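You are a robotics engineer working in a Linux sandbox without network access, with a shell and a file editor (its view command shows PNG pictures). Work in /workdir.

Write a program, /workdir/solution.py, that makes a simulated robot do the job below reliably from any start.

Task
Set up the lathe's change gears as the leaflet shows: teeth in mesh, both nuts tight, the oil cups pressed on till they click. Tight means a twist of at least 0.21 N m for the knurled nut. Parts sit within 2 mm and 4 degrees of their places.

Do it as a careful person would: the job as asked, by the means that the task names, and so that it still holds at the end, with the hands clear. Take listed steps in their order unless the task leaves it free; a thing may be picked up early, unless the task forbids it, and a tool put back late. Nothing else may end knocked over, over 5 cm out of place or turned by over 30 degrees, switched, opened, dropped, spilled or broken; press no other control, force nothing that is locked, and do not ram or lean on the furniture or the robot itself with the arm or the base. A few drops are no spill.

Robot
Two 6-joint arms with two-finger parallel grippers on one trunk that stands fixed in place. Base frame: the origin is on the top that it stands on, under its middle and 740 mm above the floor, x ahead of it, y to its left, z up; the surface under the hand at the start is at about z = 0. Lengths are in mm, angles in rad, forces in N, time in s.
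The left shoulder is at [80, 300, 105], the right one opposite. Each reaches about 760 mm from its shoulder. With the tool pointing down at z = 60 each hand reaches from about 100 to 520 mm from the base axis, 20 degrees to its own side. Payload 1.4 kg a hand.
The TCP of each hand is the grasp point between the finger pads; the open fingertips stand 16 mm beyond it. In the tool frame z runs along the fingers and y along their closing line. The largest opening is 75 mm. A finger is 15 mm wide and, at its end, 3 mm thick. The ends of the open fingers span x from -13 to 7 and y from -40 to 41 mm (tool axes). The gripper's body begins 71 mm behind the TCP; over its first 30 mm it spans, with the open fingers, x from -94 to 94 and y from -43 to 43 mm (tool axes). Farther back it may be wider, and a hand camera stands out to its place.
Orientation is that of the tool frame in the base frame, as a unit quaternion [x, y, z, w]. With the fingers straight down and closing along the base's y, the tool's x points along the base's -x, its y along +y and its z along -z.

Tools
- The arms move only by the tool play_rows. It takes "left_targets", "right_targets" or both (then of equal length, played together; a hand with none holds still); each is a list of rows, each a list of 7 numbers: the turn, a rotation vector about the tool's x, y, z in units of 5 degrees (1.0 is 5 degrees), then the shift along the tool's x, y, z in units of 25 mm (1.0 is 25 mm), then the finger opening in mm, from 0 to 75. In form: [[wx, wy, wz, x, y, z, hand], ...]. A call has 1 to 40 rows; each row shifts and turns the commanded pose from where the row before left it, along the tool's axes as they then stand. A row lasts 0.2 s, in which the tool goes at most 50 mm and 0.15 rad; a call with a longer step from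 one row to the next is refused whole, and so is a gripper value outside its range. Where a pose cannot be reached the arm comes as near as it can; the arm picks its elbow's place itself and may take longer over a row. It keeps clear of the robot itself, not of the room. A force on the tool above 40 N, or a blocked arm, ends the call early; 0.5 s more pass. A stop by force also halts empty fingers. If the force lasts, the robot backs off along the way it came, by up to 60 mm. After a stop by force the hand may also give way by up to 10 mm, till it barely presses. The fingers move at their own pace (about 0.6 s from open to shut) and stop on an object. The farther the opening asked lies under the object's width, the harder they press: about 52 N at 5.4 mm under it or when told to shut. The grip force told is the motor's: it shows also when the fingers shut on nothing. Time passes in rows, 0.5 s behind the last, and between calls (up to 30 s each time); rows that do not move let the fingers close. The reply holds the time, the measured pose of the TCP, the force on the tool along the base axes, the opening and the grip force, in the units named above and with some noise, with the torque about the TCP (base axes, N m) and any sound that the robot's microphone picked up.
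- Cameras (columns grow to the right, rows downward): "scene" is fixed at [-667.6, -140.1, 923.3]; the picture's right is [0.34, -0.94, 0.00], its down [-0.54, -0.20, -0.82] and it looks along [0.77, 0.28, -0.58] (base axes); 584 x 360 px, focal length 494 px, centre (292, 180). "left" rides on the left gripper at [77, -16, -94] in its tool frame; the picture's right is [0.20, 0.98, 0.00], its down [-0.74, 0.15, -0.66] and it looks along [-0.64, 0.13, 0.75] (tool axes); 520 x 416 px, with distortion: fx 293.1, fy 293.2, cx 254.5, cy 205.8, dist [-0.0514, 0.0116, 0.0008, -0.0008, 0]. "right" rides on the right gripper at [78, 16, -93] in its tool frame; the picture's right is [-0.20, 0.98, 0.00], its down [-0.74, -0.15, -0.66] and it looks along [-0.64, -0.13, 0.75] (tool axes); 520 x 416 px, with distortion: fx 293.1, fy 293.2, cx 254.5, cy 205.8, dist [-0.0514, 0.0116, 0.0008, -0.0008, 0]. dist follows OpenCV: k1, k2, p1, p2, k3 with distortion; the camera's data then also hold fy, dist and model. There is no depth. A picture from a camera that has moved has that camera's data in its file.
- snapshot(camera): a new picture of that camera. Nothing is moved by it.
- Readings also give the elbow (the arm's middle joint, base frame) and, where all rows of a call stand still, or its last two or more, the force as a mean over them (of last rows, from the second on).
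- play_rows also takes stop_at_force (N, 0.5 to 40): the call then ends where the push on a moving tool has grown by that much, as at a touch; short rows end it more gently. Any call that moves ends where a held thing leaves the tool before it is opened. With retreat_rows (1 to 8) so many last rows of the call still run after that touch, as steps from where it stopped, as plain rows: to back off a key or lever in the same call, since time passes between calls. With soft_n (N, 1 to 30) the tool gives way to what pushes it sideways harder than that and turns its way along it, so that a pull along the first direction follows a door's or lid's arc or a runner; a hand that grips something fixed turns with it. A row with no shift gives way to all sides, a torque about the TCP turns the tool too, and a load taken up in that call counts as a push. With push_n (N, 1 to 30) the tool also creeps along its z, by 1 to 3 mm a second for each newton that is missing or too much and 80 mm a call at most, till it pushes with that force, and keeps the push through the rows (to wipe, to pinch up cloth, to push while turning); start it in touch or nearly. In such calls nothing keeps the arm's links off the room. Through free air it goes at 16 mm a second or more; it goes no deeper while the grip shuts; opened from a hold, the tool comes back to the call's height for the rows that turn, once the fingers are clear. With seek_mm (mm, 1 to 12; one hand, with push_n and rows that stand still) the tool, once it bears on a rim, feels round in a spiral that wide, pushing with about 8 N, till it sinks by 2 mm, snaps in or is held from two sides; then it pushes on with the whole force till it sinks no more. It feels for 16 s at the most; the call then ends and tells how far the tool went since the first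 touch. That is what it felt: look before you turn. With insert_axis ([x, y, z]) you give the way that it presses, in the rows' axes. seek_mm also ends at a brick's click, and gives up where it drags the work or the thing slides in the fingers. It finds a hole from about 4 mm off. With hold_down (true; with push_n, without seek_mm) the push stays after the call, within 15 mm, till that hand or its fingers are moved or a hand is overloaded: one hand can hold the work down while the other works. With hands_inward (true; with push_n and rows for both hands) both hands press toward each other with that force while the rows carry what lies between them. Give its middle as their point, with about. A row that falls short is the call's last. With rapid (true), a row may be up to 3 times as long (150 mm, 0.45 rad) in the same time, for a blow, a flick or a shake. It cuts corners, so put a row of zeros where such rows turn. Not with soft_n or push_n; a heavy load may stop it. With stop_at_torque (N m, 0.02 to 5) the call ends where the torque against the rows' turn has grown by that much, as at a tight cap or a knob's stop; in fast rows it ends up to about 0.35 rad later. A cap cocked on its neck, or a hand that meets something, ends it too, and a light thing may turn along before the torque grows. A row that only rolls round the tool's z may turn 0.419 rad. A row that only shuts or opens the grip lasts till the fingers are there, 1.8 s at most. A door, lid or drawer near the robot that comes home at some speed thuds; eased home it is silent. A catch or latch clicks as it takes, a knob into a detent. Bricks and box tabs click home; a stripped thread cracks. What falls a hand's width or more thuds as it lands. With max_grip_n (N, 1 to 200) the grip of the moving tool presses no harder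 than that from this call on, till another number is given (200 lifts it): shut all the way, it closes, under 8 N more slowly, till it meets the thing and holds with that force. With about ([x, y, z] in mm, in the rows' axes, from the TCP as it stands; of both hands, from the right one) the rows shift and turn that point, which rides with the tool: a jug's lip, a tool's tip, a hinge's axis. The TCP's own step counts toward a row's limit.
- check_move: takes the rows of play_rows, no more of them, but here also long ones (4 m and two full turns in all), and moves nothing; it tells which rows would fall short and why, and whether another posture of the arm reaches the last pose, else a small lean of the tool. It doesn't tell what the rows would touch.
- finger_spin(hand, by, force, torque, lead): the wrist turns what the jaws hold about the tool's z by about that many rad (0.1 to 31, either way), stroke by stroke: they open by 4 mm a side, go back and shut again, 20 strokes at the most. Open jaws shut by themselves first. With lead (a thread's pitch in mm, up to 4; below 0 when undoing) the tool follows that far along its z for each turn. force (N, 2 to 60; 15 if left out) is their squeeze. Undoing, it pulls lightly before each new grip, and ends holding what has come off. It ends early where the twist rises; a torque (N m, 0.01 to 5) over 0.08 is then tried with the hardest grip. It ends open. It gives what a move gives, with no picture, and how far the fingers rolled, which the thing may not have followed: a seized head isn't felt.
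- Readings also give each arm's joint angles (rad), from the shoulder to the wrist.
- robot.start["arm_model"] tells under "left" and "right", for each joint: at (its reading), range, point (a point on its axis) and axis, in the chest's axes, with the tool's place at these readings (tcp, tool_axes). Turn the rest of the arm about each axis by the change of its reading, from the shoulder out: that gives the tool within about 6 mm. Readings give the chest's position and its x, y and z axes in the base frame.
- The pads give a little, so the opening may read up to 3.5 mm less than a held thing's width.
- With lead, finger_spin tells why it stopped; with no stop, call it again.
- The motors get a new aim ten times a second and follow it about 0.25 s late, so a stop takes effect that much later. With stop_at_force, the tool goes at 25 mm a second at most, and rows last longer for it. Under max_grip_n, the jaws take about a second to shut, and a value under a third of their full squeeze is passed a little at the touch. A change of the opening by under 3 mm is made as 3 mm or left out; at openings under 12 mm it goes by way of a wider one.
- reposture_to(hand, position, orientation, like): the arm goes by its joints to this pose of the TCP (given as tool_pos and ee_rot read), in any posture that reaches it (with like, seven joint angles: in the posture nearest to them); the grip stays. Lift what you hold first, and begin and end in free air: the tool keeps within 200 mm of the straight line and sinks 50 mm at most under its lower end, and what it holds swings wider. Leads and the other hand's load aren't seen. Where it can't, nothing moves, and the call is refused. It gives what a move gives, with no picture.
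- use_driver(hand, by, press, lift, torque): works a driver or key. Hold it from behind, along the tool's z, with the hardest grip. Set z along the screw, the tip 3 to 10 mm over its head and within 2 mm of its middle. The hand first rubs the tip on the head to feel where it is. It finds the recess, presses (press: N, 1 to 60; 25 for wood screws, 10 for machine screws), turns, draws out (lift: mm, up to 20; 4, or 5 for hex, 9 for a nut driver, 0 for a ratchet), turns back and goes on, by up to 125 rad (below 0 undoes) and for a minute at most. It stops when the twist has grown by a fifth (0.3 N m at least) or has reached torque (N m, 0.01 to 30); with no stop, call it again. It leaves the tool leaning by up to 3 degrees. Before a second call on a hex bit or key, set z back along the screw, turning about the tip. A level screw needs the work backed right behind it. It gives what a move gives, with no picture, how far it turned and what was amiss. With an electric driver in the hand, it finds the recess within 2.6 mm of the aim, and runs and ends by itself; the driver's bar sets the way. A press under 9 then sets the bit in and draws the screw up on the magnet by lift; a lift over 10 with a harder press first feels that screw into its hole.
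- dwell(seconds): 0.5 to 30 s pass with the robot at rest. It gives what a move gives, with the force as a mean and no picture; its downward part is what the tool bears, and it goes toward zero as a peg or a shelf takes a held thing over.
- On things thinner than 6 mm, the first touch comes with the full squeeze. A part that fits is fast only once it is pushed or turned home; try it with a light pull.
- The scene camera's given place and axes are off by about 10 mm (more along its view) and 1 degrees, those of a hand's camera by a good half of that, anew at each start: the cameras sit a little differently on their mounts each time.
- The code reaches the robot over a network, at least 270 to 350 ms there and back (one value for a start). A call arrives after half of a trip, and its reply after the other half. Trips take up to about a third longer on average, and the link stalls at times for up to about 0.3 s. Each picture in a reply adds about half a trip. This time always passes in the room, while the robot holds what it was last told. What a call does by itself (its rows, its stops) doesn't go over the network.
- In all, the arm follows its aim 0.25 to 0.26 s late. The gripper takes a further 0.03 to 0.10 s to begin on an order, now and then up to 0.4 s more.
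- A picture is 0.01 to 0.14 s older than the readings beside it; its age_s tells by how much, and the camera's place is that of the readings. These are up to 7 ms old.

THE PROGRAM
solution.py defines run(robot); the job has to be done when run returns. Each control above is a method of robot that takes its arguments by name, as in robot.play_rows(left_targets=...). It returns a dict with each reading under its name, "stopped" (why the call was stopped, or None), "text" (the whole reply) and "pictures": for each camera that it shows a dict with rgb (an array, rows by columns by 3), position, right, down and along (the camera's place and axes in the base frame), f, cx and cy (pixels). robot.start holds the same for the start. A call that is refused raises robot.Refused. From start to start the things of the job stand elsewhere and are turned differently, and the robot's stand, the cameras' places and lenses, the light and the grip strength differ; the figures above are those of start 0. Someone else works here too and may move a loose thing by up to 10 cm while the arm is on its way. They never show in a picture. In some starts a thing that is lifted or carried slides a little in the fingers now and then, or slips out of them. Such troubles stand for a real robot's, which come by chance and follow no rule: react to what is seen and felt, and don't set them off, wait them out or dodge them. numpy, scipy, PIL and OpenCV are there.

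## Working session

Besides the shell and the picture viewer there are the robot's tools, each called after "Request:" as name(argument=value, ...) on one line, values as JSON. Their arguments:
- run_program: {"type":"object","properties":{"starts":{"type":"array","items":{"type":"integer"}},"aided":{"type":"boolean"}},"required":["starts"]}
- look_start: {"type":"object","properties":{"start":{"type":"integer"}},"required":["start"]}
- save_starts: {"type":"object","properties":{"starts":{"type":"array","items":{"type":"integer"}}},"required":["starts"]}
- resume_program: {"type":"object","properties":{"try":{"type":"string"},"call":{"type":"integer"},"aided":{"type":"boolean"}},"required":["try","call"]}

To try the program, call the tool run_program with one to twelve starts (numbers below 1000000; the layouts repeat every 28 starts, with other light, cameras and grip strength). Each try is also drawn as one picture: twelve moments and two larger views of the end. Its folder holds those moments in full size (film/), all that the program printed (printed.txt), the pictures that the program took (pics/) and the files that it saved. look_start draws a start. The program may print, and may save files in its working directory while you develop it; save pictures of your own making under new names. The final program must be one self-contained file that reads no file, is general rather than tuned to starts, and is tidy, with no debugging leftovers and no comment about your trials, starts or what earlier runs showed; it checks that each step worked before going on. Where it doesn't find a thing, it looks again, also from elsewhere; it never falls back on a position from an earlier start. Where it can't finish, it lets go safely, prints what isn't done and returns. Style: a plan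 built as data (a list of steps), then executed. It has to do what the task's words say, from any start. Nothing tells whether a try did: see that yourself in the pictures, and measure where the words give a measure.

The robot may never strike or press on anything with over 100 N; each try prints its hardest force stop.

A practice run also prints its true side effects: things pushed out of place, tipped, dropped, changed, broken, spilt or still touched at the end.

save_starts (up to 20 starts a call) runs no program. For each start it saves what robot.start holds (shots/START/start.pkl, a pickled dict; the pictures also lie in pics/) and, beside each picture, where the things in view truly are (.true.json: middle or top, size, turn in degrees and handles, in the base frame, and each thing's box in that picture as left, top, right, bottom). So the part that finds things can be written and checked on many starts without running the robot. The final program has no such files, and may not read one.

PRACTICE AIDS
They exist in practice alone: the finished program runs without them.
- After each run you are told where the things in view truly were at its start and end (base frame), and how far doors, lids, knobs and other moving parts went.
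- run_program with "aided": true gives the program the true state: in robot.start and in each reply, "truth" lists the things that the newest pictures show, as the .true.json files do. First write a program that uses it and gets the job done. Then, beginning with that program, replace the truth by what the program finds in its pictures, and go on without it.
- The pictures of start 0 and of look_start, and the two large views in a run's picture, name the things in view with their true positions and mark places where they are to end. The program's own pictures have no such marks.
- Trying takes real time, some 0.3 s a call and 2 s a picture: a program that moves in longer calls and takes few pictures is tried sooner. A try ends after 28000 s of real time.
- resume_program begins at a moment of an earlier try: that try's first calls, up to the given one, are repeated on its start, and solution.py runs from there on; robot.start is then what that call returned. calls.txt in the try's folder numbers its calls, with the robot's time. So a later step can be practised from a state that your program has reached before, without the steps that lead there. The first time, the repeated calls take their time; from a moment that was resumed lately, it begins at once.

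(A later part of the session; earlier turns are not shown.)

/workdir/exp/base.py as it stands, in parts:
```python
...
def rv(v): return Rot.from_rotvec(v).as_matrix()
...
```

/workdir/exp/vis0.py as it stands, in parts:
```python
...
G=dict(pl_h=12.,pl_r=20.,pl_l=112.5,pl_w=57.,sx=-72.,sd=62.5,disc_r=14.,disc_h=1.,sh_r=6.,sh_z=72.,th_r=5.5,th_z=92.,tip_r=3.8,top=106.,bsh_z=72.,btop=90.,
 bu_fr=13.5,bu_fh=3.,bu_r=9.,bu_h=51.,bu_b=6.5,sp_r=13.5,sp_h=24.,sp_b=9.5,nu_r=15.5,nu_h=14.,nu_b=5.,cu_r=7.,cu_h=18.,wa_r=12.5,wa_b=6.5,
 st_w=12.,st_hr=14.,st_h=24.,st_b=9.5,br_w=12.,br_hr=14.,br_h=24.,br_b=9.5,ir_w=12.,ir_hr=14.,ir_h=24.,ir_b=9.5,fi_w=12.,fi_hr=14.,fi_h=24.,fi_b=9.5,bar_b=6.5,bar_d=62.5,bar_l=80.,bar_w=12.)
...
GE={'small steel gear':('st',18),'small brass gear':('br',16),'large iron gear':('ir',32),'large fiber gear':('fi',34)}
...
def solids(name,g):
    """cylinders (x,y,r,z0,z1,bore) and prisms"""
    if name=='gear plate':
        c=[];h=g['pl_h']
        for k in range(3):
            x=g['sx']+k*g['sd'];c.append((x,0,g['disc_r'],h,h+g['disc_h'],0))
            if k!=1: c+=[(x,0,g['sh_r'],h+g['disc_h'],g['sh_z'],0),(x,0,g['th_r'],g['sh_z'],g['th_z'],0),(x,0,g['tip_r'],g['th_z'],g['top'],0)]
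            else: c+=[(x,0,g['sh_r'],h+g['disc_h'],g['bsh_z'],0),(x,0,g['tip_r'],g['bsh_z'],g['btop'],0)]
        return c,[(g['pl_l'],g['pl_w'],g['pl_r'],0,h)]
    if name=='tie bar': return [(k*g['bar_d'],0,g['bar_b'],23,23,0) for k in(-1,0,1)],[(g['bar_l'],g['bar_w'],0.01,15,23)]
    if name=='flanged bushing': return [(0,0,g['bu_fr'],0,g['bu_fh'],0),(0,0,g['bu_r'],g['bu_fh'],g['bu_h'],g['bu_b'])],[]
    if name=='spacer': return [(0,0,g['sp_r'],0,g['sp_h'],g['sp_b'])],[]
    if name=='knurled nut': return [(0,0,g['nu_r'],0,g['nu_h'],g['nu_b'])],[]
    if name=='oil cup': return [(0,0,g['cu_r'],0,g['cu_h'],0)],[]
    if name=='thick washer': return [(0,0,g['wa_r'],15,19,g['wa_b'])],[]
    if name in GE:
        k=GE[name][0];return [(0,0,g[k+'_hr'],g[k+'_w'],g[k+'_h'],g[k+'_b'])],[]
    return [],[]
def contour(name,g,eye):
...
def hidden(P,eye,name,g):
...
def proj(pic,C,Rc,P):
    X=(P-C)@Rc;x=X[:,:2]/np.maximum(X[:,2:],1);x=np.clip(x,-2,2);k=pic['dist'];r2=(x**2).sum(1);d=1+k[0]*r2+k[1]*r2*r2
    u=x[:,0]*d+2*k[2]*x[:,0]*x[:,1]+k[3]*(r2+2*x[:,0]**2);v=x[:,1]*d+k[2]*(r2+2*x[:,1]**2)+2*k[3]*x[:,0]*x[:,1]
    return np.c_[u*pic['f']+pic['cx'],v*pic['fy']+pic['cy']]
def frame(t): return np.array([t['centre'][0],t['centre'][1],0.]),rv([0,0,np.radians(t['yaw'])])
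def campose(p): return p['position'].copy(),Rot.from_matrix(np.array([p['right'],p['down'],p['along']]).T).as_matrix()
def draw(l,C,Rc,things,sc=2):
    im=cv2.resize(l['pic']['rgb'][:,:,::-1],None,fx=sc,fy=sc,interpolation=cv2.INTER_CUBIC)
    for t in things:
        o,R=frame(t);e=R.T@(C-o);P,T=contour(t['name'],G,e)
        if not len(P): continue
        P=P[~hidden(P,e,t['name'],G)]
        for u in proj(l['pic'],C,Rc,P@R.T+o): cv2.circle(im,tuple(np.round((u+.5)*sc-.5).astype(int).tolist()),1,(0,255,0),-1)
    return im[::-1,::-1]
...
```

View /workdir/view/a.png

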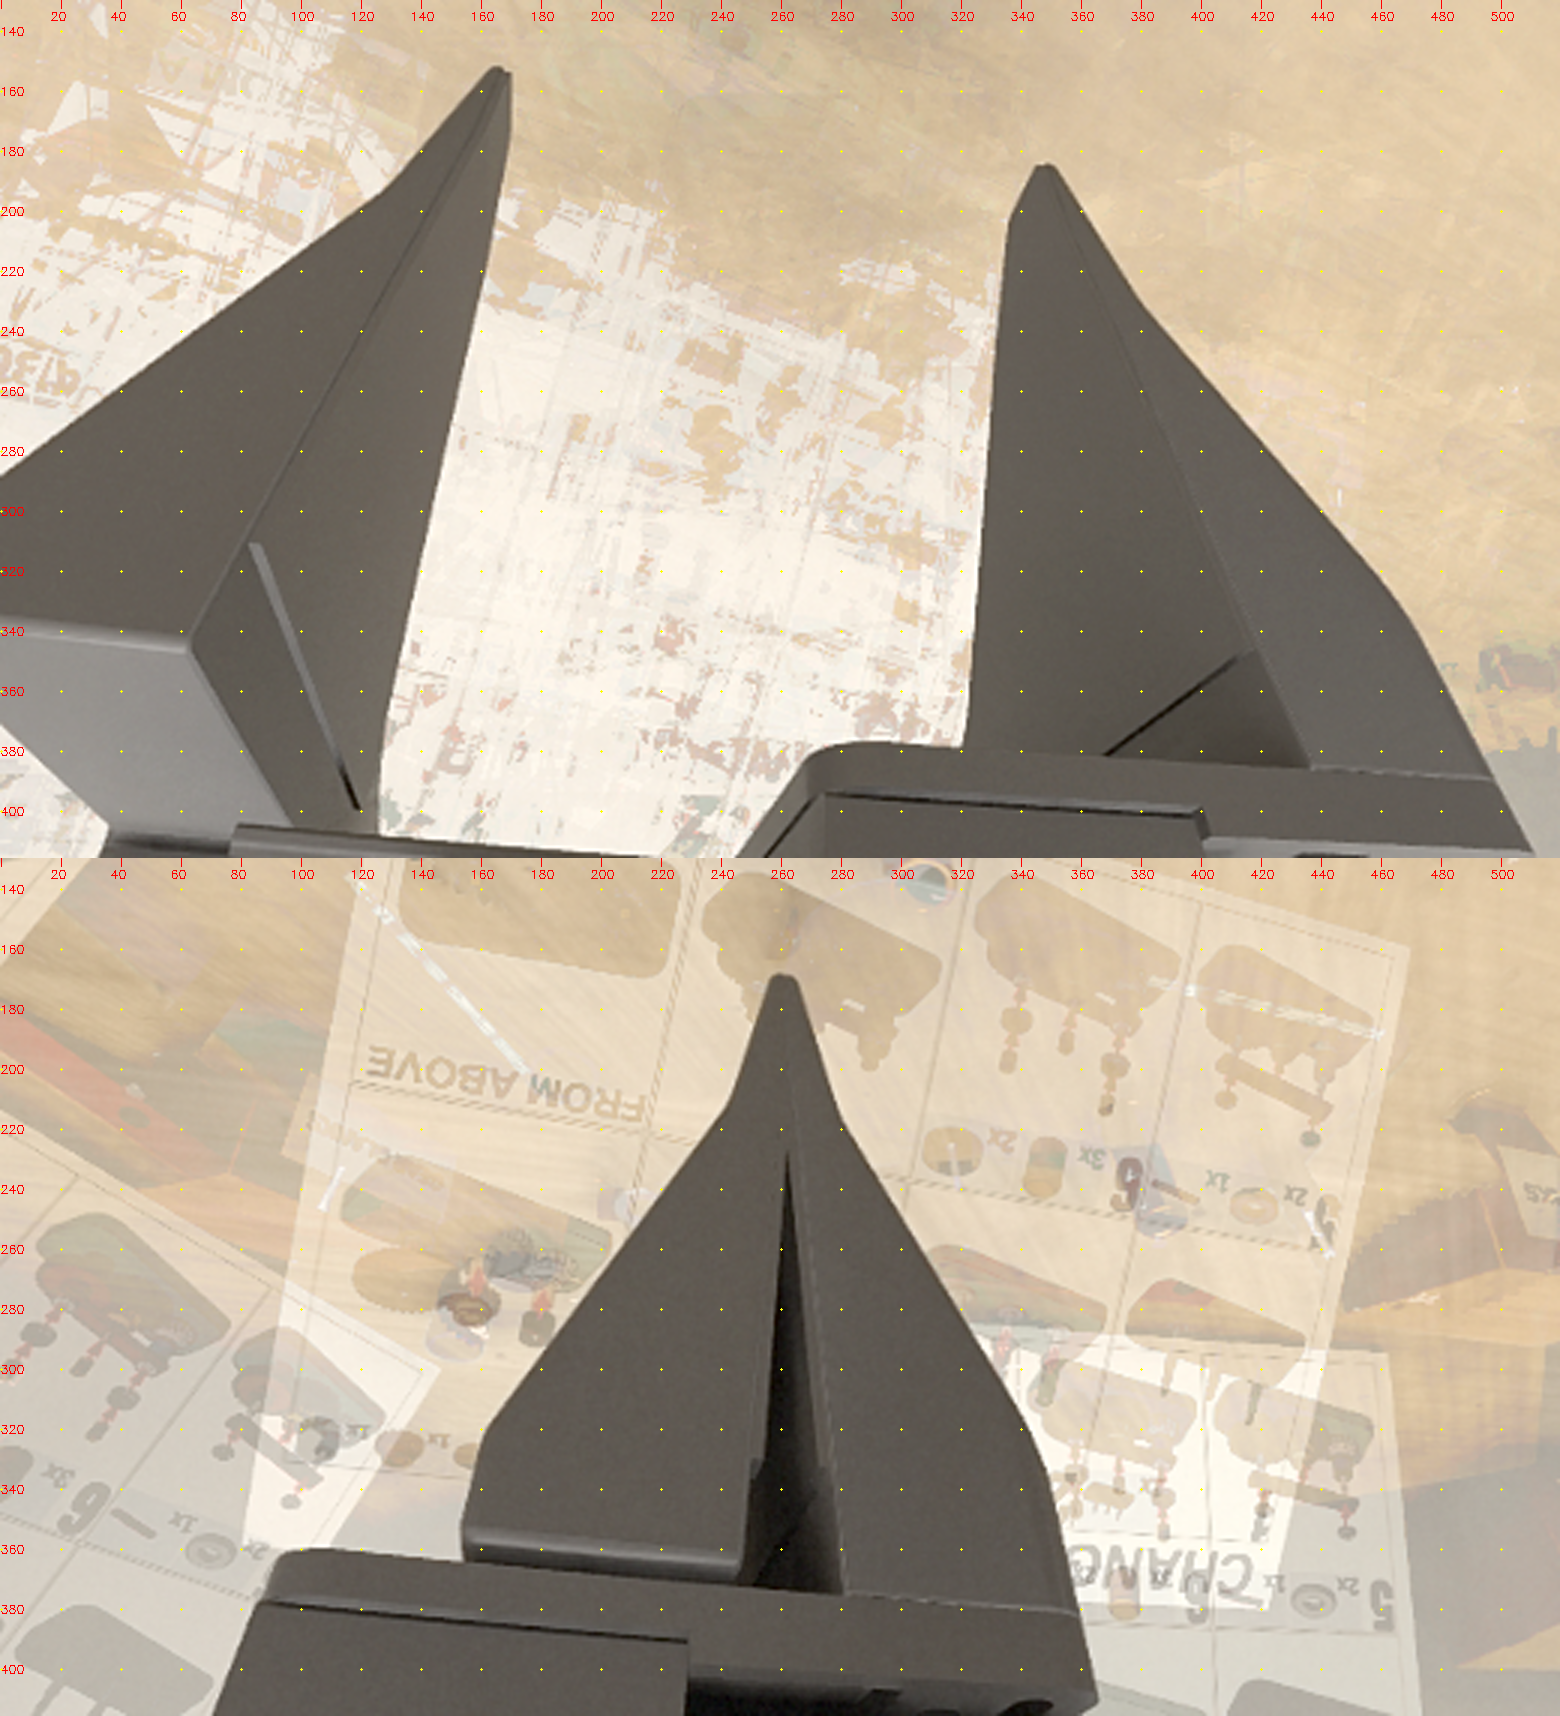

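```bash
cd /workdir; cat > exp/fing.py <<'E'
from vis0 import *
from scipy.optimize import least_squares
def mount(side):
    s=1 if side=='left' else -1
    a=np.array([-0.643,0.133*s,0.754]);a/=np.linalg.norm(a);r=np.array([0.2026*s,0.9793,0]);r-=a*(a@r);r/=np.linalg.norm(r)
    return np.array([77.5,-16.*s,-93.5]),np.array([r,np.cross(a,r),a]).T
def mnt(side,m):
    C,R=mount(side);return C+m[3:],rv(m[:3])@R
# polylines for the + finger, shut; the - finger mirrors y
L=pickle.load(open('/workdir/runs/006_start0/log.pkl','rb'));pic=L[0]['pic']
obs=[(0,75,1,(352,185)),(1,75,1,(381,233)),(2,75,1,(465,330)),(0,75,-1,(163,152)),(1,75,-1,(126,195)),(0,0,1,(265,169)),(1,0,1,(279,216)),(2,0,1,(345,325)),(0,0,-1,(255,168)),(1,0,-1,(242,213)),(2,0,-1,(162,318)),
(3,75,1,(344,186)),(4,75,1,(336,202)),(3,75,-1,(170,154)),(4,75,-1,(170,173)),(5,75,1,(323,360)),(5,75,-1,(132,340))]
def f(x):
    V=x[6:].reshape(6,3);C,R=mnt('left',x[:6]);o=[x[:3]/.006,x[3:6]/3.5,V[3:5,1]*3,[V[5,1]*.5,(V[0,2]-16)*3,(V[3,2]-16)*3]]
    for i,g,s,u in obs: o.append(proj(pic,C,R,((V[i]+[0,g/2,0])*[1,s,1])[None])[0]-u)
    return np.concatenate(o)
r=least_squares(f,np.r_[np.zeros(6),0,2,16,5,5,0,15,25,-40,-5,0,16,-10,0,5,-15,0,-40]);V=r.x[6:].reshape(6,3)
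def outline(V,gap):
    P=[];T=[];S=[]
    for s in(1,-1):
        for a,b,n,o in((0,1,10,1),(1,2,12,1),(3,4,4,-1),(4,5,16,-1),(3,0,2,1)):
            if gap<50 and o<0: continue
            t=np.linspace(.15,.85,n)[:,None] if n>2 else np.array([[.4],[.6]])
            A,B=(V[a]+[0,gap/2,0])*[1,s,1],(V[b]+[0,gap/2,0])*[1,s,1]
            P.append(A+(B-A)*t);T.append(np.tile((B-A)/np.linalg.norm(B-A)*o*s,(n,1)))
    return np.vstack(P),np.vstack(T)
def search(g,u,n,k):
    t=np.arange(-k,k+.01,.5);S=u[:,None]+t[None,:,None]*n[:,None]
    v=map_coordinates(g,[S[...,1],S[...,0]],order=1,mode='nearest');d=v[:,3:]-v[:,:-3];t=t[:-3]+.75
    d=d*np.exp(-.5*(t/k)**2);i=np.clip(d.argmax(1),1,d.shape[1]-2);j=np.arange(len(u))
    a,b,c=d[j,i-1],d[j,i],d[j,i+1];off=t[i]+.5*np.clip(.5*(a-c)/np.minimum(a-2*b+c,-1e-6),-1,1)
    return off,(b>12)&(u[:,0]>3)&(u[:,0]<516)&(u[:,1]<412)
if __name__=='__main__':
    print(r.x[:6],V,r.fun.std())
    D=[]
    for s in list(range(32))+[56,57]:
        st=pickle.load(open(f'/workdir/shots/{s}/start.pkl','rb'))
        for c in('left','right'): D.append(dict(side=c,ims=[(74.9,st['pictures'][c]['rgb'].mean(2))],m=np.zeros(6),s=s))
    for s,c in((0,'left'),(3,'left'),(13,'right')):
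        L=pickle.load(open(f'/workdir/runs/006_start{s}/log.pkl','rb'))
        d=[d for d in D if d['s']==s and d['side']==c][0]
        d['ims']=[(g,np.percentile([l['pic']['rgb'].mean(2) for l in L if abs(l['rep'][c+'_finger_gap']-g)<3],70,axis=0)) for g in(74.9,0)]
    def meas(d,k):
        d['e']=[];C,R=mnt(d['side'],d['m'])
        for g,im in d['ims']:
            P,T=outline(V,g);u=proj(pic,C,R,P);t=proj(pic,C,R,P+T)-u;t/=np.linalg.norm(t,axis=1)[:,None];n=np.c_[t[:,1],-t[:,0]]
            off,ok=search(im,u,n,k);d['e'].append((g,u+n*off[:,None],n,ok))
    def res(d,m,V):
        C,R=mnt(d['side'],m);return np.concatenate([m[:3]/.006*.3,m[3:]/3.5*.3]+[((proj(pic,C,R,outline(V,g)[0])-u)*n).sum(1)*ok for g,u,n,ok in d['e']])
    for d in D:
        for k in(40,20,8,4):
            meas(d,k);d['m']=least_squares(lambda m:res(d,m,V),d['m'],loss='cauchy',f_scale=k/4,x_scale=[.01]*3+[3]*3).x
    for it in range(4):
        for d in D: meas(d,3)
        good=[d for d in D if np.median(np.abs(res(d,d['m'],V)))<1 and d['e'][0][3].mean()>.6]
        n=len(good);H=np.zeros((18+6*n,)*2);gr=np.zeros(18+6*n)
        for i,d in enumerate(good):
            x=np.r_[V.ravel(),d['m']];F=lambda x:res(d,x[18:],x[:18].reshape(6,3));r0=F(x);w=1/(1+(r0/.4)**2);w[:6]=1
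            J=np.array([(F(x+1e-4*e)-r0)/1e-4 for e in np.eye(24)]).T;ix=np.r_[0:18,18+6*i:24+6*i]
            H[np.ix_(ix,ix)]+=J.T@(w[:,None]*J);gr[ix]+=J.T@(w*r0)
        H[range(18),range(18)]+=.3
        for j in(10,13): H[j,j]+=100;gr[j]+=100*V.ravel()[j]
        dx=-np.linalg.solve(H,gr);V=V+dx[:18].reshape(6,3)
        for i,d in enumerate(good): d['m']=d['m']+dx[18+6*i:24+6*i]
    M=np.array([d['m'] for d in good]);print(n,V,np.degrees(M[:,:3]).std(0),M[:,3:].mean(0),M[:,3:].std(0),np.abs(M[:,3:]).max(0))
    print(np.median([np.abs(res(d,d['m'],V)[6:]) for d in good if len(d['ims'])==1],0))
    for d in D:
        if len(d['ims'])>1: print(d['s'],np.degrees(d['m'][:3]),d['m'][3:],np.abs(res(d,d['m'],V)).mean())
    pickle.dump((V,{(d['s'],d['side']):d['m'] for d in D}),open('/workdir/exp/fing.pkl','wb'))
E
cd exp; time python3 fing.py
```

```text
[-0.    0.    0.01  0.    0.41  9.07] [[ 12.3    2.09  15.86]
 [ 12.27   6.51 -12.  ]
 [  6.31  24.71 -46.33]
 [ 11.29  -0.41  16.06]
 [  1.48  -0.29  16.88]
 [-49.85   3.8  -31.64]] 1.9771048392122375
67 [[  8.2    2.32  15.84]
 [  9.07   6.68 -12.9 ]
 [  9.95  20.68 -48.76]
 [  6.47   0.02  16.2 ]
 [ -5.91  -0.31  14.12]
 [-46.28   1.4  -35.64]] [0.48 0.34 0.37] [ 1.12 -0.17  1.05] [4.24 3.79 5.44] [11.5   9.92 13.19]
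[0.08 0.07 0.07 0.08 0.08 0.08 0.09 0.08 0.12 0.1  0.06 0.07 0.07 0.08 0.07 0.08 0.08 0.08 0.05 0.08 0.05 0.05 0.16 0.09 0.21 0.27 0.34 0.15 0.19 0.17 0.14 0.14 0.11 0.09 0.07 0.06 0.08 0.07 0.1
 0.08 0.1  0.1  0.12 0.1  0.07 0.07 0.07 0.09 0.08 0.07 0.09 0.09 0.07 0.1  0.06 0.06 0.06 0.06 0.08 0.05 0.06 0.07 0.06 0.08 0.06 0.05 0.13 0.13 0.23 0.25 0.26 0.14 0.17 0.15 0.17 0.12 0.07 0.09
 0.07 0.09 0.09 0.09 0.08 0.11 0.14 0.13 0.12 0.06]
0 [ 0.85 -0.4   0.35] [-2.45  1.5   7.19] 0.3173929390790224
3 [0.27 0.98 0.23] [6.68 5.22 4.86] 0.31969633979466466
13 [-0.5  -0.37 -0.29] [4.04 1.16 0.21] 0.29868762808168536
real	0m9.138s
user	0m8.786s
sys	0m0.444s
```

```bash
cd /workdir
python3 - <<'E'
import cv2,numpy as np,glob
f=lambda p,x,y,w,h,s=5:cv2.resize((255*(cv2.imread(p)[::-1,::-1][y:y+h,x:x+w]/255)**0.55).astype(np.uint8),None,fx=s,fy=s,interpolation=cv2.INTER_CUBIC)
d='runs/004_start0/pics/';e='runs/006_start0/pics/'
cv2.imwrite('view/a.png',np.hstack([f(e+'011_left.png',295,262,110,110),f(e+'013_left.png',197,238,110,110),f(e+'008_left.png',410,306,110,110)]))
E
```

```text
(no output)
```

View /workdir/view/a.png

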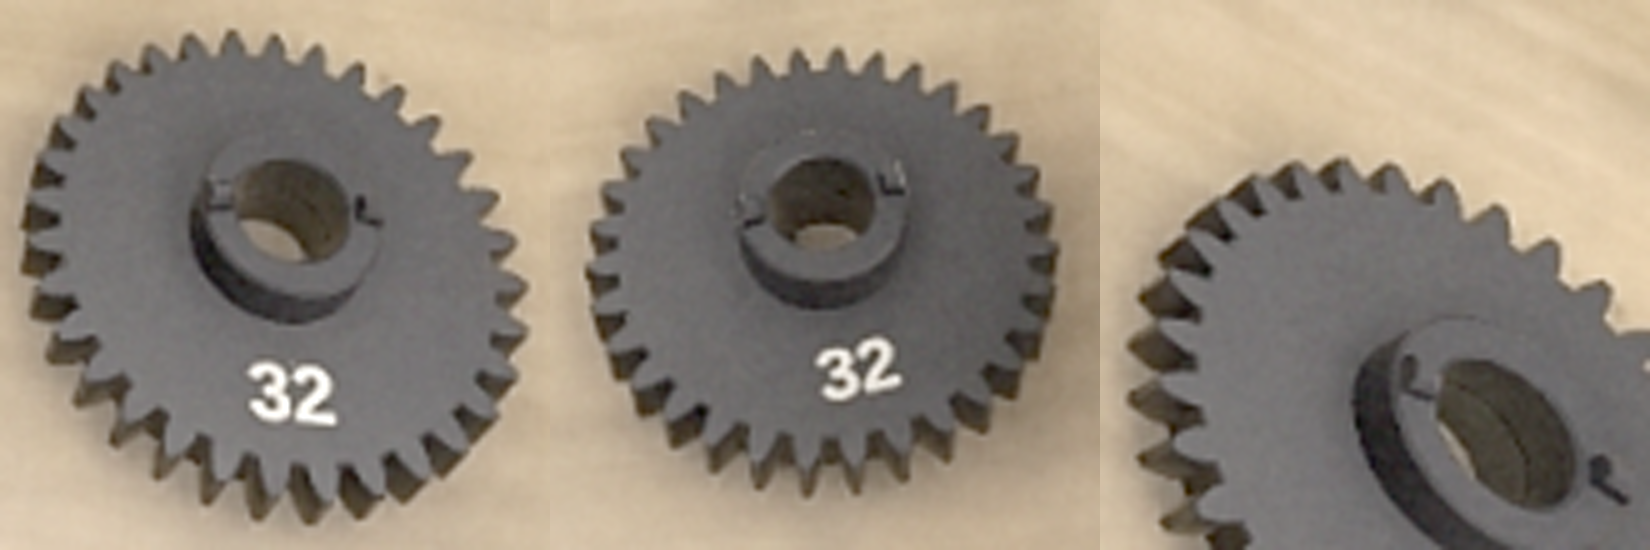

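```bash
cd /workdir
cat > exp/geo.py <<'E'
from vis0 import *
import fing
from scipy.optimize import least_squares,minimize
V,MM=pickle.load(open('/workdir/exp/fing.pkl','rb'))
def fmask(pic,side,m,gap):
    C,R=fing.mnt(side,m);M=np.zeros((416,520),np.uint8)
    W=np.vstack([V[[0,1,2]],[[10,24,-75],[-46,0,-75]],V[[5,4,3]]])
    for s in(1,-1): cv2.fillPoly(M,[proj(pic,C,R,(W+[0,gap/2,0])*[1,s,1]).round().astype(np.int32)],1)
    M[350:]=1
    return cv2.dilate(M,np.ones((9,9),np.uint8))>0
def model(l,C,things,g=None):
    g=g or G;PP=[];TT=[];ID=[]
    for k,t in enumerate(things):
        o,R=frame(t);P,T=contour(t['name'],g,R.T@(C-o));PP.append(P@R.T+o);TT.append(T@R.T);ID+=[k]*len(P)
    return np.vstack(PP),np.vstack(TT),np.array(ID)
def visible(l,C,Rc,P,things):
    u=proj(l['pic'],C,Rc,P);ok=(u[:,0]>4)&(u[:,0]<515)&(u[:,1]>4)&(u[:,1]<411)&((P-C)@Rc[:,2]>30)
    ok[ok]=~l['mask'][u[ok,1].round().astype(int),u[ok,0].round().astype(int)]
    for t in things:
        o,R=frame(t);ok[ok]=~hidden((P[ok]-o)@R,R.T@(C-o),t['name'],G)
    return ok
def search(f,u,n,k):
    t=np.arange(-k-1,k+1.01,.5);S=(u[:,None]+t[None,:,None]*n[:,None]).astype(np.float32)
    v=cv2.remap(f,S[...,0],S[...,1],cv2.INTER_LINEAR,borderMode=cv2.BORDER_REPLICATE);d=np.linalg.norm(v[:,2:]-v[:,:-2],axis=2);t=t[1:-1]
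    pk=(d[:,1:-1]>=d[:,2:])&(d[:,1:-1]>d[:,:-2]);sc=np.sqrt(d[:,1:-1])*pk*np.exp(-.5*(t[1:-1]/k)**2*2);i=sc.argmax(1)+1;j=np.arange(len(u))
    a,b,c=d[j,i-1],d[j,i],d[j,i+1];off=t[i]+.5*np.clip(.5*(a-c)/np.minimum(a-2*b+c,-1e-6),-1,1)
    return off,(b>7)&pk.any(1)
def camof(l,x): return l['tp']+l['Rt']@(x[3:]+rv(x[:3])@l['mC']),l['Rt']@rv(x[:3])@l['mR']
def meas(l,k):
    C,Rc=camof(l,l['x']);P,T,ID=model(l,C,l['things']);ok=visible(l,C,Rc,P,l['things']);P,T=P[ok],T[ok]
    if len(P)<5: l['e']=None;return
    u=proj(l['pic'],C,Rc,P);t=proj(l['pic'],C,Rc,P+T)-u;t/=np.linalg.norm(t,axis=1)[:,None];n=np.c_[t[:,1],-t[:,0]]
    off,g=search(l['f'] if k<8 else l['fb'],u,n,k);l['e']=(np.where(ok)[0][g],P[g],(u+n*off[:,None])[g],n[g],ID[ok][g],C)
def load(run,s):
    L=pickle.load(open(f'/workdir/runs/{run}_start{s}/log.pkl','rb'));th={}
    for l in L:
        for t in l['truth']:
            if 'tin' not in t['name']: th[(t['name'],tuple(t['centre']))]=t
    th=[dict(t) for t in th.values()]
    for l in L:
        sd=l['side'];m=MM[(s,sd)];l['things']=th;C,Rc=campose(l['pic']);C0,R0=fing.mount(sd)
        l['Rt']=Rc@R0.T;l['tp']=np.array(l['rep'][sd+'_tool_pos']);l['mC'],l['mR']=fing.mnt(sd,m);l['x']=np.zeros(6)
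        l['mask']=fmask(l['pic'],sd,m,l['rep'][sd+'_finger_gap']);f=l['pic']['rgb'].astype(np.float32)
        l['f']=cv2.GaussianBlur(f,(0,0),.6);l['fb']=cv2.GaussianBlur(f,(0,0),1.2)*1.5
    return L
def res(l,x):
    i,P,u,n,ID,_=l['e'];return ((proj(l['pic'],*camof(l,x),P)-u)*n).sum(1)
SC=np.array([.01]*3+[3]*3)
if __name__=='__main__':
  A={}
  for s in(0,3,13):
    L=load('006',s);x=np.zeros(6)
    for k in(36,30,24,18,14,10,8,6):
        for l in L: l['x']=x;meas(l,k)
        x=least_squares(lambda x:np.concatenate([res(l,x) for l in L if l['e']]),x,loss='cauchy',f_scale=k/3,x_scale=SC).x
    print(s,np.degrees(x[:3]),x[3:])
    for l in L:
        l['x']=x
        for k in(14,10,7,5,3,2,2):
            meas(l,k)
            if l['e']: l['x']=least_squares(lambda y:np.r_[res(l,y),(y-x)/SC*.3],l['x'],loss='cauchy',f_scale=k/4,x_scale=SC).x
        if l['e']: r=res(l,l['x']);print(l['tag'],len(r),'%.2f'%np.median(np.abs(r)),np.degrees(l['x'][:3]),l['Rt']@l['x'][3:]) if s==0 else 0
    A[s]=L
  pickle.dump(A,open('/tmp/A.pkl','wb'))
E
cd exp; time python3 geo.py
```

```text
0 [-0.3   0.51  2.34] [-0.13  1.16 -1.64]
near 442 0.41 [0.21 0.16 2.33] [-0.34 -1.8   1.25]
near 767 0.48 [-0.08 -0.1   2.06] [ 0.75 -0.29 -0.4 ]
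near 901 0.53 [-0.41  0.42  2.21] [ 1.28 -0.27  1.67]
near 913 0.48 [-0.65  0.72  2.21] [ 1.88 -0.06  1.07]
near 619 0.42 [-0.7   1.02  2.19] [ 2.61 -0.32  0.45]
far 327 0.43 [-1.18  1.07  2.64] [-1.52 -1.66 -2.36]
far 367 0.39 [-0.9   0.63  2.45] [-1.42  0.69  0.01]
far 367 0.42 [-0.58  0.79  2.42] [0.65 0.54 0.3 ]
far 309 0.43 [-0.12  0.67  2.17] [-1.5   0.33  1.14]
far 99 0.41 [0.26 1.39 2.14] [-0.77  1.32  2.03]
plate 720 0.60 [-0.3   1.04  2.57] [2.37 1.44 1.68]
plate 633 0.58 [-0.2   1.28  2.46] [3.55 1.77 2.33]
plate 558 0.54 [-0.17  0.97  2.75] [1.25 1.64 2.04]
plate 372 0.61 [-0.13  1.07  2.84] [0.97 1.4  0.73]
plate 549 0.59 [0.55 0.63 2.38] [ 2.37  0.33 -0.04]
plate 566 0.55 [-1.05  0.58  2.94] [-0.57  1.37  2.02]
plate 742 0.49 [ 0.89 -0.02  2.35] [ 1.95 -1.89 -0.24]
plate 766 0.52 [-1.24 -0.26  2.45] [-0.58  1.42 -0.8 ]
plate 550 0.60 [-0.12  0.98  2.81] [0.97 0.25 2.18]
plate 688 0.57 [-0.4   1.31  2.44] [2.16 0.92 0.86]
plate 295 0.60 [-0.37  1.24  2.73] [-0.02  0.83  1.8 ]
plate 241 0.36 [-0.83  1.16  2.46] [0.54 0.11 0.03]
plate 282 0.47 [-0.33  1.14  2.89] [ 2.16 -0.45 -0.27]
plate 691 0.57 [-0.36 -0.05  2.48] [ 2.   -0.66  0.53]
misc 96 0.55 [0.33 4.03 1.8 ] [4.57 1.24 3.76]
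misc 14 0.13 [-0.36  7.54  2.61] [ 21.61  18.83 -20.73]
misc 199 0.46 [-0.11  0.3   2.26] [ 1.33 -1.61  1.28]
misc 471 0.43 [0.16 0.06 1.99] [ 1.41 -1.71  1.29]
misc 112 0.34 [-0.13 -0.42  1.61] [-1.93 -9.38  5.77]
misc 280 0.46 [-0.23  0.74  2.01] [-0.71  0.41  1.12]
3 [-1.53 -2.22 -1.76] [-3.33 -2.01 -0.71]
13 [-2.6   0.22  3.06] [-3.11  9.37 -1.9 ]
real	0m36.884s
user	0m38.741s
sys	0m2.224s
```

```bash
cd /workdir/exp; cat > geo2.py <<'E'
from geo import *
import vis0
A=pickle.load(open('/tmp/A.pkl','rb'))
keys=[k for k in G if k not in('bar_l',)]
USE={'gear plate':('pl','sx','sd','disc','sh','th','tip','top','bsh','btop'),'tie bar':('bar',),'flanged bushing':('bu',),'spacer':('sp',),'knurled nut':('nu',),'oil cup':('cu',),'thick washer':('wa',)}
for n,(k,_) in GE.items(): USE[n]=(k,)
for s,L in A.items():
    for t in L[0]['things']: t['c0']=np.r_[t['centre'][:2],t['yaw']].astype(float);t['centre']=list(t['centre'])
G0=dict(G)
for it,k in enumerate((5,4,3,3,2,2,1.5,1.5)):
    ng=len(keys);offs={};N=ng
    for s,L in A.items(): offs[s]=N;N+=3*len(L[0]['things'])
    H=np.zeros((N,N));b=np.zeros(N);back=[];tot=[]
    for s,L in A.items():
        for l in L:
            meas(l,k)
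            if not l['e'] or len(l['e'][0])<250: continue
            idx,P,u,n,ID,C=l['e'];r=res(l,l['x']);w=1/(1+(r/(k/4))**2)**2;tot.append(r)
            cam=camof(l,l['x']);Jp=np.array([(((proj(l['pic'],*cam,P+1e-3*e)-u)*n).sum(1)-r)/1e-3 for e in np.eye(3)]).T
            Jx=np.array([(res(l,l['x']+1e-5*e)-r)/1e-5 for e in np.eye(6)]).T
            J=np.zeros((len(r),N));IDall=model(l,C,l['things'])[2]
            for j,t in enumerate(l['things']):
                m=ID==j
                if not m.any(): continue
                o,R=frame(t);e=R.T@(C-o);li=idx[m]-np.argmax(IDall==j);P0=contour(t['name'],G,e)[0][li]
                J[m,offs[s]+3*j:offs[s]+3*j+2]=Jp[m,:2];J[m,offs[s]+3*j+2]=(Jp[m]*np.cross([0,0,np.pi/180],P[m]-o)).sum(1)*(t['name'] in('gear plate','tie bar'))
                for a,key in enumerate(keys):
                    if key.split('_')[0] in USE[t['name']]:
                        g=dict(G);g[key]+=1e-3;J[m,a]=(Jp[m]*((contour(t['name'],g,e)[0][li]-P0)@R.T)).sum(1)/1e-3
            Hx=np.linalg.inv(Jx.T@(w[:,None]*Jx)+np.diag(.01/SC**2));B=J.T@(w[:,None]*Jx);gx=Jx.T@(w*r)
            H+=J.T@(w[:,None]*J)-B@Hx@B.T;b+=J.T@(w*r)-B@Hx@gx;back.append((l,Hx,B,gx))
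        for j,t in enumerate(L[0]['things']):
            ix=np.arange(3)+offs[s]+3*j;H[ix,ix]+=30;b[ix]+=30*(np.r_[t['centre'][:2],t['yaw']]-t['c0'])
    H[range(ng),range(ng)]+=1
    d=-np.linalg.solve(H,b)
    for a,key in enumerate(keys): G[key]+=d[a]
    for s,L in A.items():
        for j,t in enumerate(L[0]['things']):
            e=d[offs[s]+3*j:][:3];t['centre'][0]+=e[0];t['centre'][1]+=e[1];t['yaw']+=e[2]
    for l,Hx,B,gx in back: l['x']=l['x']-Hx@(gx+B.T@d)
    print(it,np.median(np.abs(np.concatenate(tot))))
print({k:round(float(v),2) for k,v in G.items()})
pickle.dump(G,open('G.pkl','wb'));pickle.dump(A,open('/tmp/A2.pkl','wb'))
ims=[]
for s,i in((0,12),(0,17),(3,11),(13,10)):
    l=A[s][i];ims.append(draw(l,*camof(l,l['x']),l['things'],sc=3)[500:,300:1250])
cv2.imwrite('/workdir/view/a.png',np.vstack([np.hstack(ims[:2]),np.hstack(ims[2:])]))
E
time python3 geo2.py
```

```text
0 0.7920852527022316
1 0.42969707399606355
2 0.353934966027725
3 0.3316107541322587
4 0.3008197918534306
5 0.2980050221085587
6 0.27908307313920266
7 0.27860496938226925
{'pl_h': 12.84, 'pl_r': 21.6, 'pl_l': 112.5, 'pl_w': 56.45, 'sx': -71.04, 'sd': 62.97, 'disc_r': 14.48, 'disc_h': 1.77, 'sh_r': 5.91, 'sh_z': 70.7, 'th_r': 4.91, 'th_z': 90.05, 'tip_r': 3.45, 'top': 105.16, 'bsh_z': 72.21, 'btop': 90.71, 'bu_fr': 13.94, 'bu_fh': 2.13, 'bu_r': 8.82, 'bu_h': 50.03, 'bu_b': 6.19, 'sp_r': 13.76, 'sp_h': 23.18, 'sp_b': 9.07, 'nu_r': 15.71, 'nu_h': 13.66, 'nu_b': 5.13, 'cu_r': 6.84, 'cu_h': 17.11, 'wa_r': 12.77, 'wa_b': 5.29, 'st_w': 12.08, 'st_hr': 14.91, 'st_h': 23.29, 'st_b': 8.98, 'br_w': 12.26, 'br_hr': 15.0, 'br_h': 23.27, 'br_b': 9.02, 'ir_w': 12.91, 'ir_hr': 14.73, 'ir_h': 23.66, 'ir_b': 8.85, 'fi_w': 12.74, 'fi_hr': 14.95, 'fi_h': 23.54, 'fi_b': 8.92, 'bar_b': 5.12, 'bar_d': 63.01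, 'bar_l': 80.0, 'bar_w': 11.94}
real	0m47.548s
user	1m9.595s
sys	0m1.853s
```

View /workdir/view/a.png

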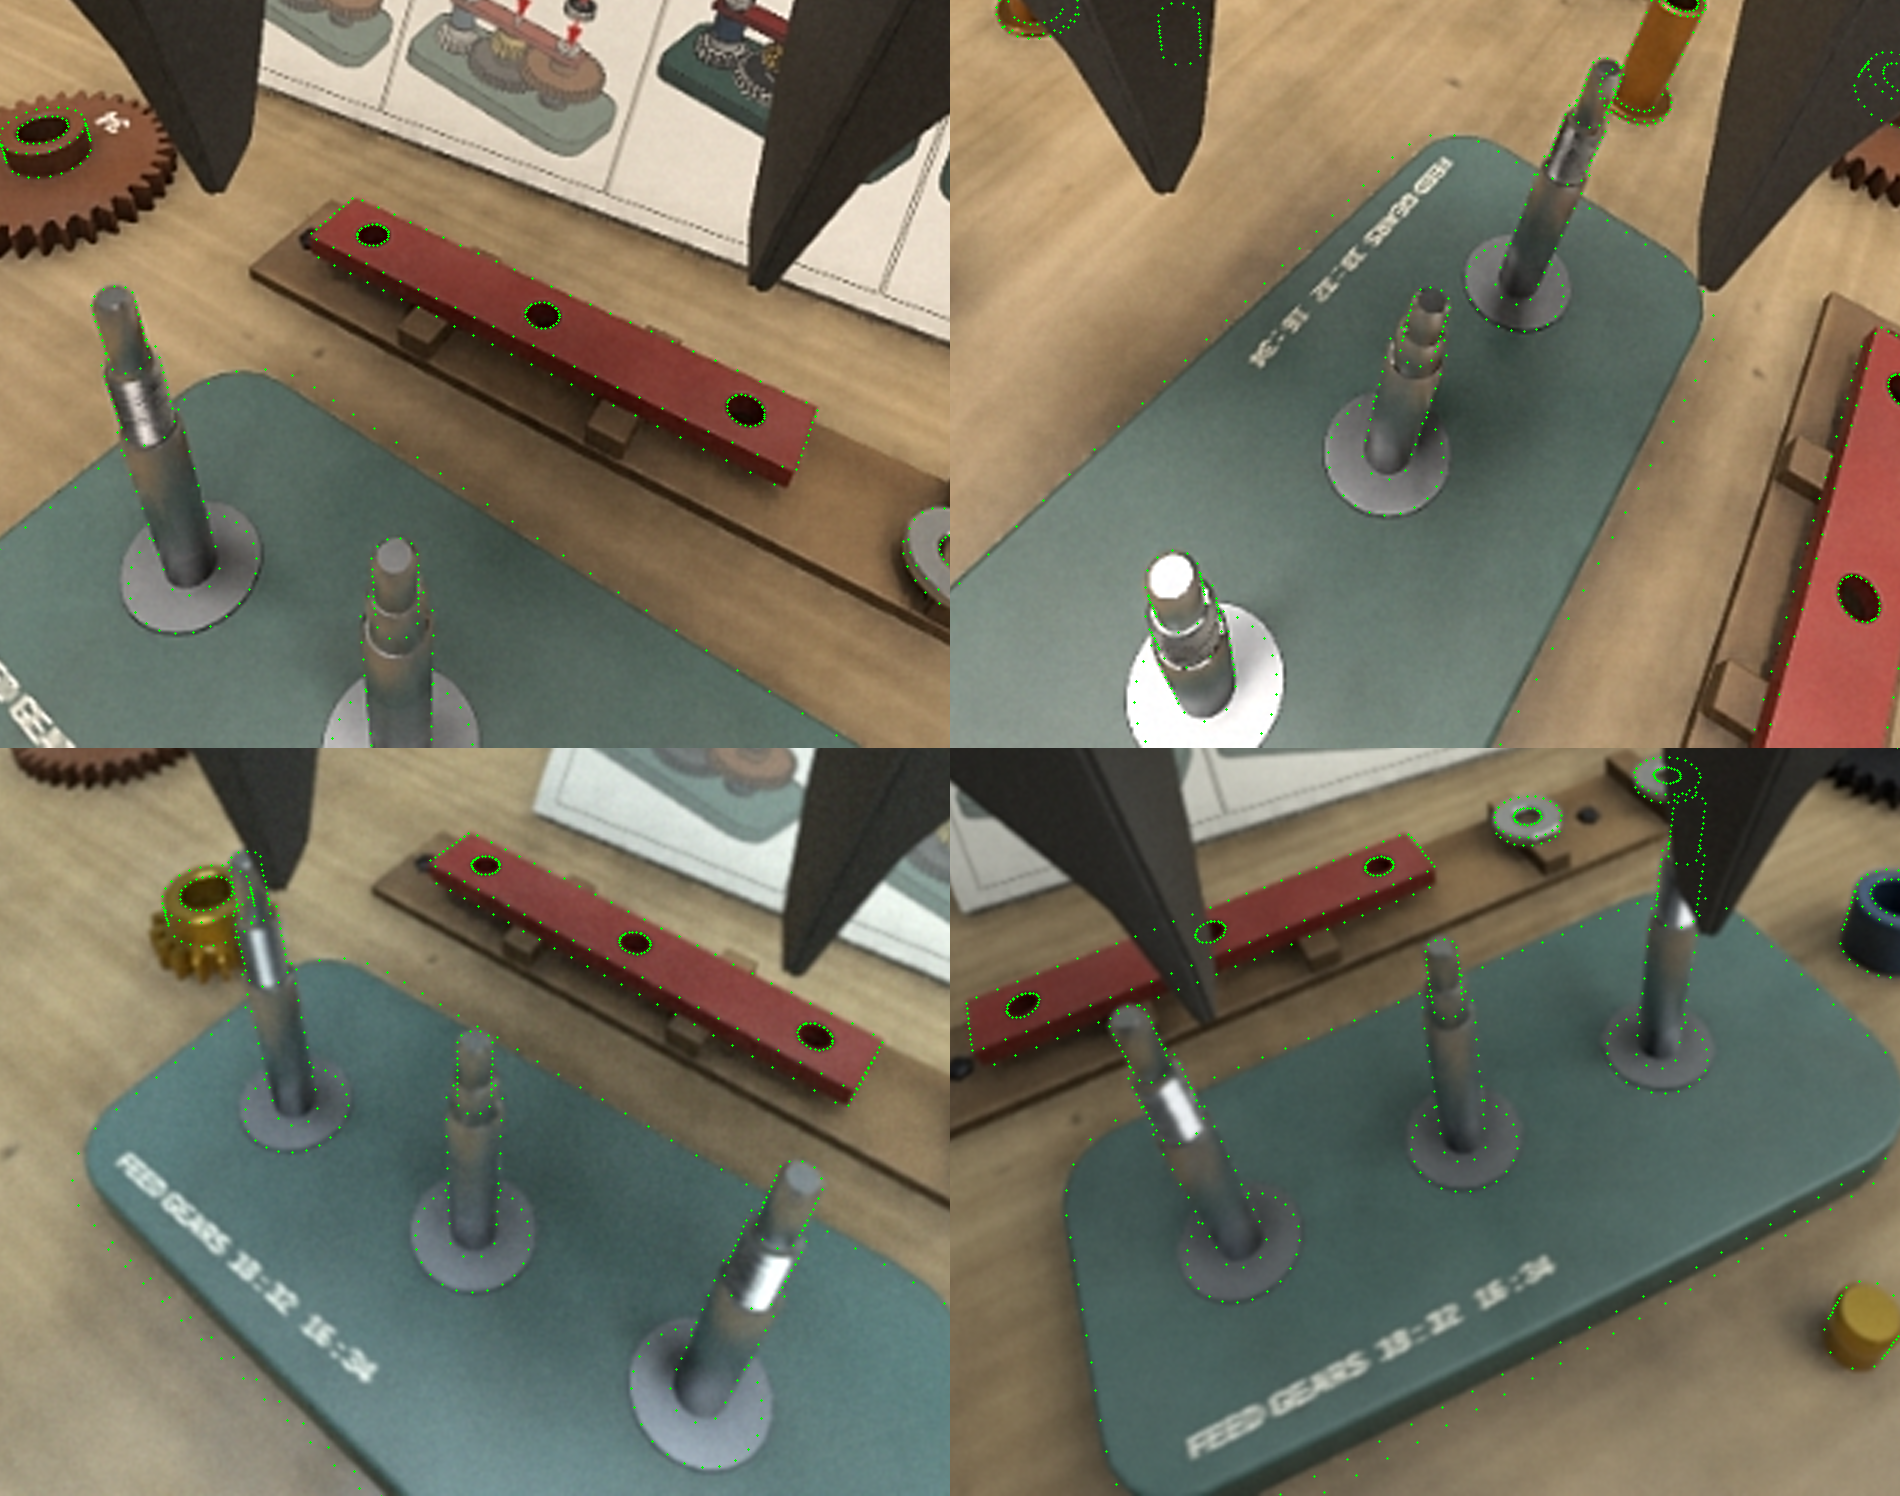

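```bash
cd /workdir/exp; python3 - <<'E'
import re,pickle
s=open('vis0.py').read()
s=s.replace("else: c+=[(x,0,g['sh_r'],h+g['disc_h'],g['bsh_z'],0),(x,0,g['tip_r'],g['bsh_z'],g['btop'],0)]","else: c+=[(x,0,g['sh_r'],h+g['disc_h'],g['sh_z'],0),(x,0,g['th_r'],g['sh_z'],g['bsh_z'],0),(x,0,g['tip_r'],g['bsh_z'],g['btop'],0)]")
open('vis0.py','w').write(s)
G=pickle.load(open('G.pkl','rb'));G.update(pl_w=53.5,pl_h=12,disc_h=2.5,sh_z=66,bsh_z=77,pl_r=18);pickle.dump(G,open('G.pkl','wb'))
s=open('geo2.py').read()
s=s.replace("A=pickle.load(open('/tmp/A.pkl','rb'))","A=pickle.load(open('/tmp/A2.pkl','rb'))").replace("t['c0']=np.r_[t['centre'][:2],t['yaw']].astype(float)","t.setdefault('c0',np.r_[t['centre'][:2],t['yaw']].astype(float))").replace("(5,4,3,3,2,2,1.5,1.5)","(5,4,4,3,3,2,2,1.5,1.5,1.5)")
s=s.replace("((0,12),(0,17),(3,11),(13,10))","((0,12),(0,2),(3,11),(13,10))").replace("[500:,300:1250]","[450:1150,400:1300]")
open('geo2.py','w').write(s)
E
time python3 geo2.py
```

```text
0 0.3586350083351302
1 0.3356815725564938
2 0.33408181369304524
3 0.3195302337408095
4 0.3111012279987388
5 0.2858811393380174
6 0.27930825203656695
7 0.2656978070736032
8 0.26602411270141624
9 0.26488855481147794
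{'pl_h': 14.19, 'pl_r': 21.55, 'pl_l': 112.45, 'pl_w': 53.38, 'sx': -70.71, 'sd': 62.97, 'disc_r': 15.5, 'disc_h': 4.17, 'sh_r': 5.95, 'sh_z': 68.82, 'th_r': 4.87, 'th_z': 88.65, 'tip_r': 3.45, 'top': 105.13, 'bsh_z': 78.42, 'btop': 90.89, 'bu_fr': 14.07, 'bu_fh': 1.53, 'bu_r': 8.84, 'bu_h': 49.94, 'bu_b': 6.19, 'sp_r': 13.76, 'sp_h': 23.13, 'sp_b': 9.04, 'nu_r': 15.79, 'nu_h': 13.66, 'nu_b': 5.16, 'cu_r': 6.84, 'cu_h': 17.0, 'wa_r': 12.77, 'wa_b': 5.27, 'st_w': 12.18, 'st_hr': 15.03, 'st_h': 23.19, 'st_b': 9.0, 'br_w': 12.24, 'br_hr': 15.04, 'br_h': 23.2, 'br_b': 9.01, 'ir_w': 13.04, 'ir_hr': 14.86, 'ir_h': 23.62, 'ir_b': 8.75, 'fi_w': 12.76, 'fi_hr': 14.97, 'fi_h': 23.54, 'fi_b': 8.92, 'bar_b': 5.12, 'bar_d': 63.01, 'bar_l': 80.0, 'bar_w': 11.95}
real	1m0.629s
user	1m27.726s
sys	0m1.062s
```

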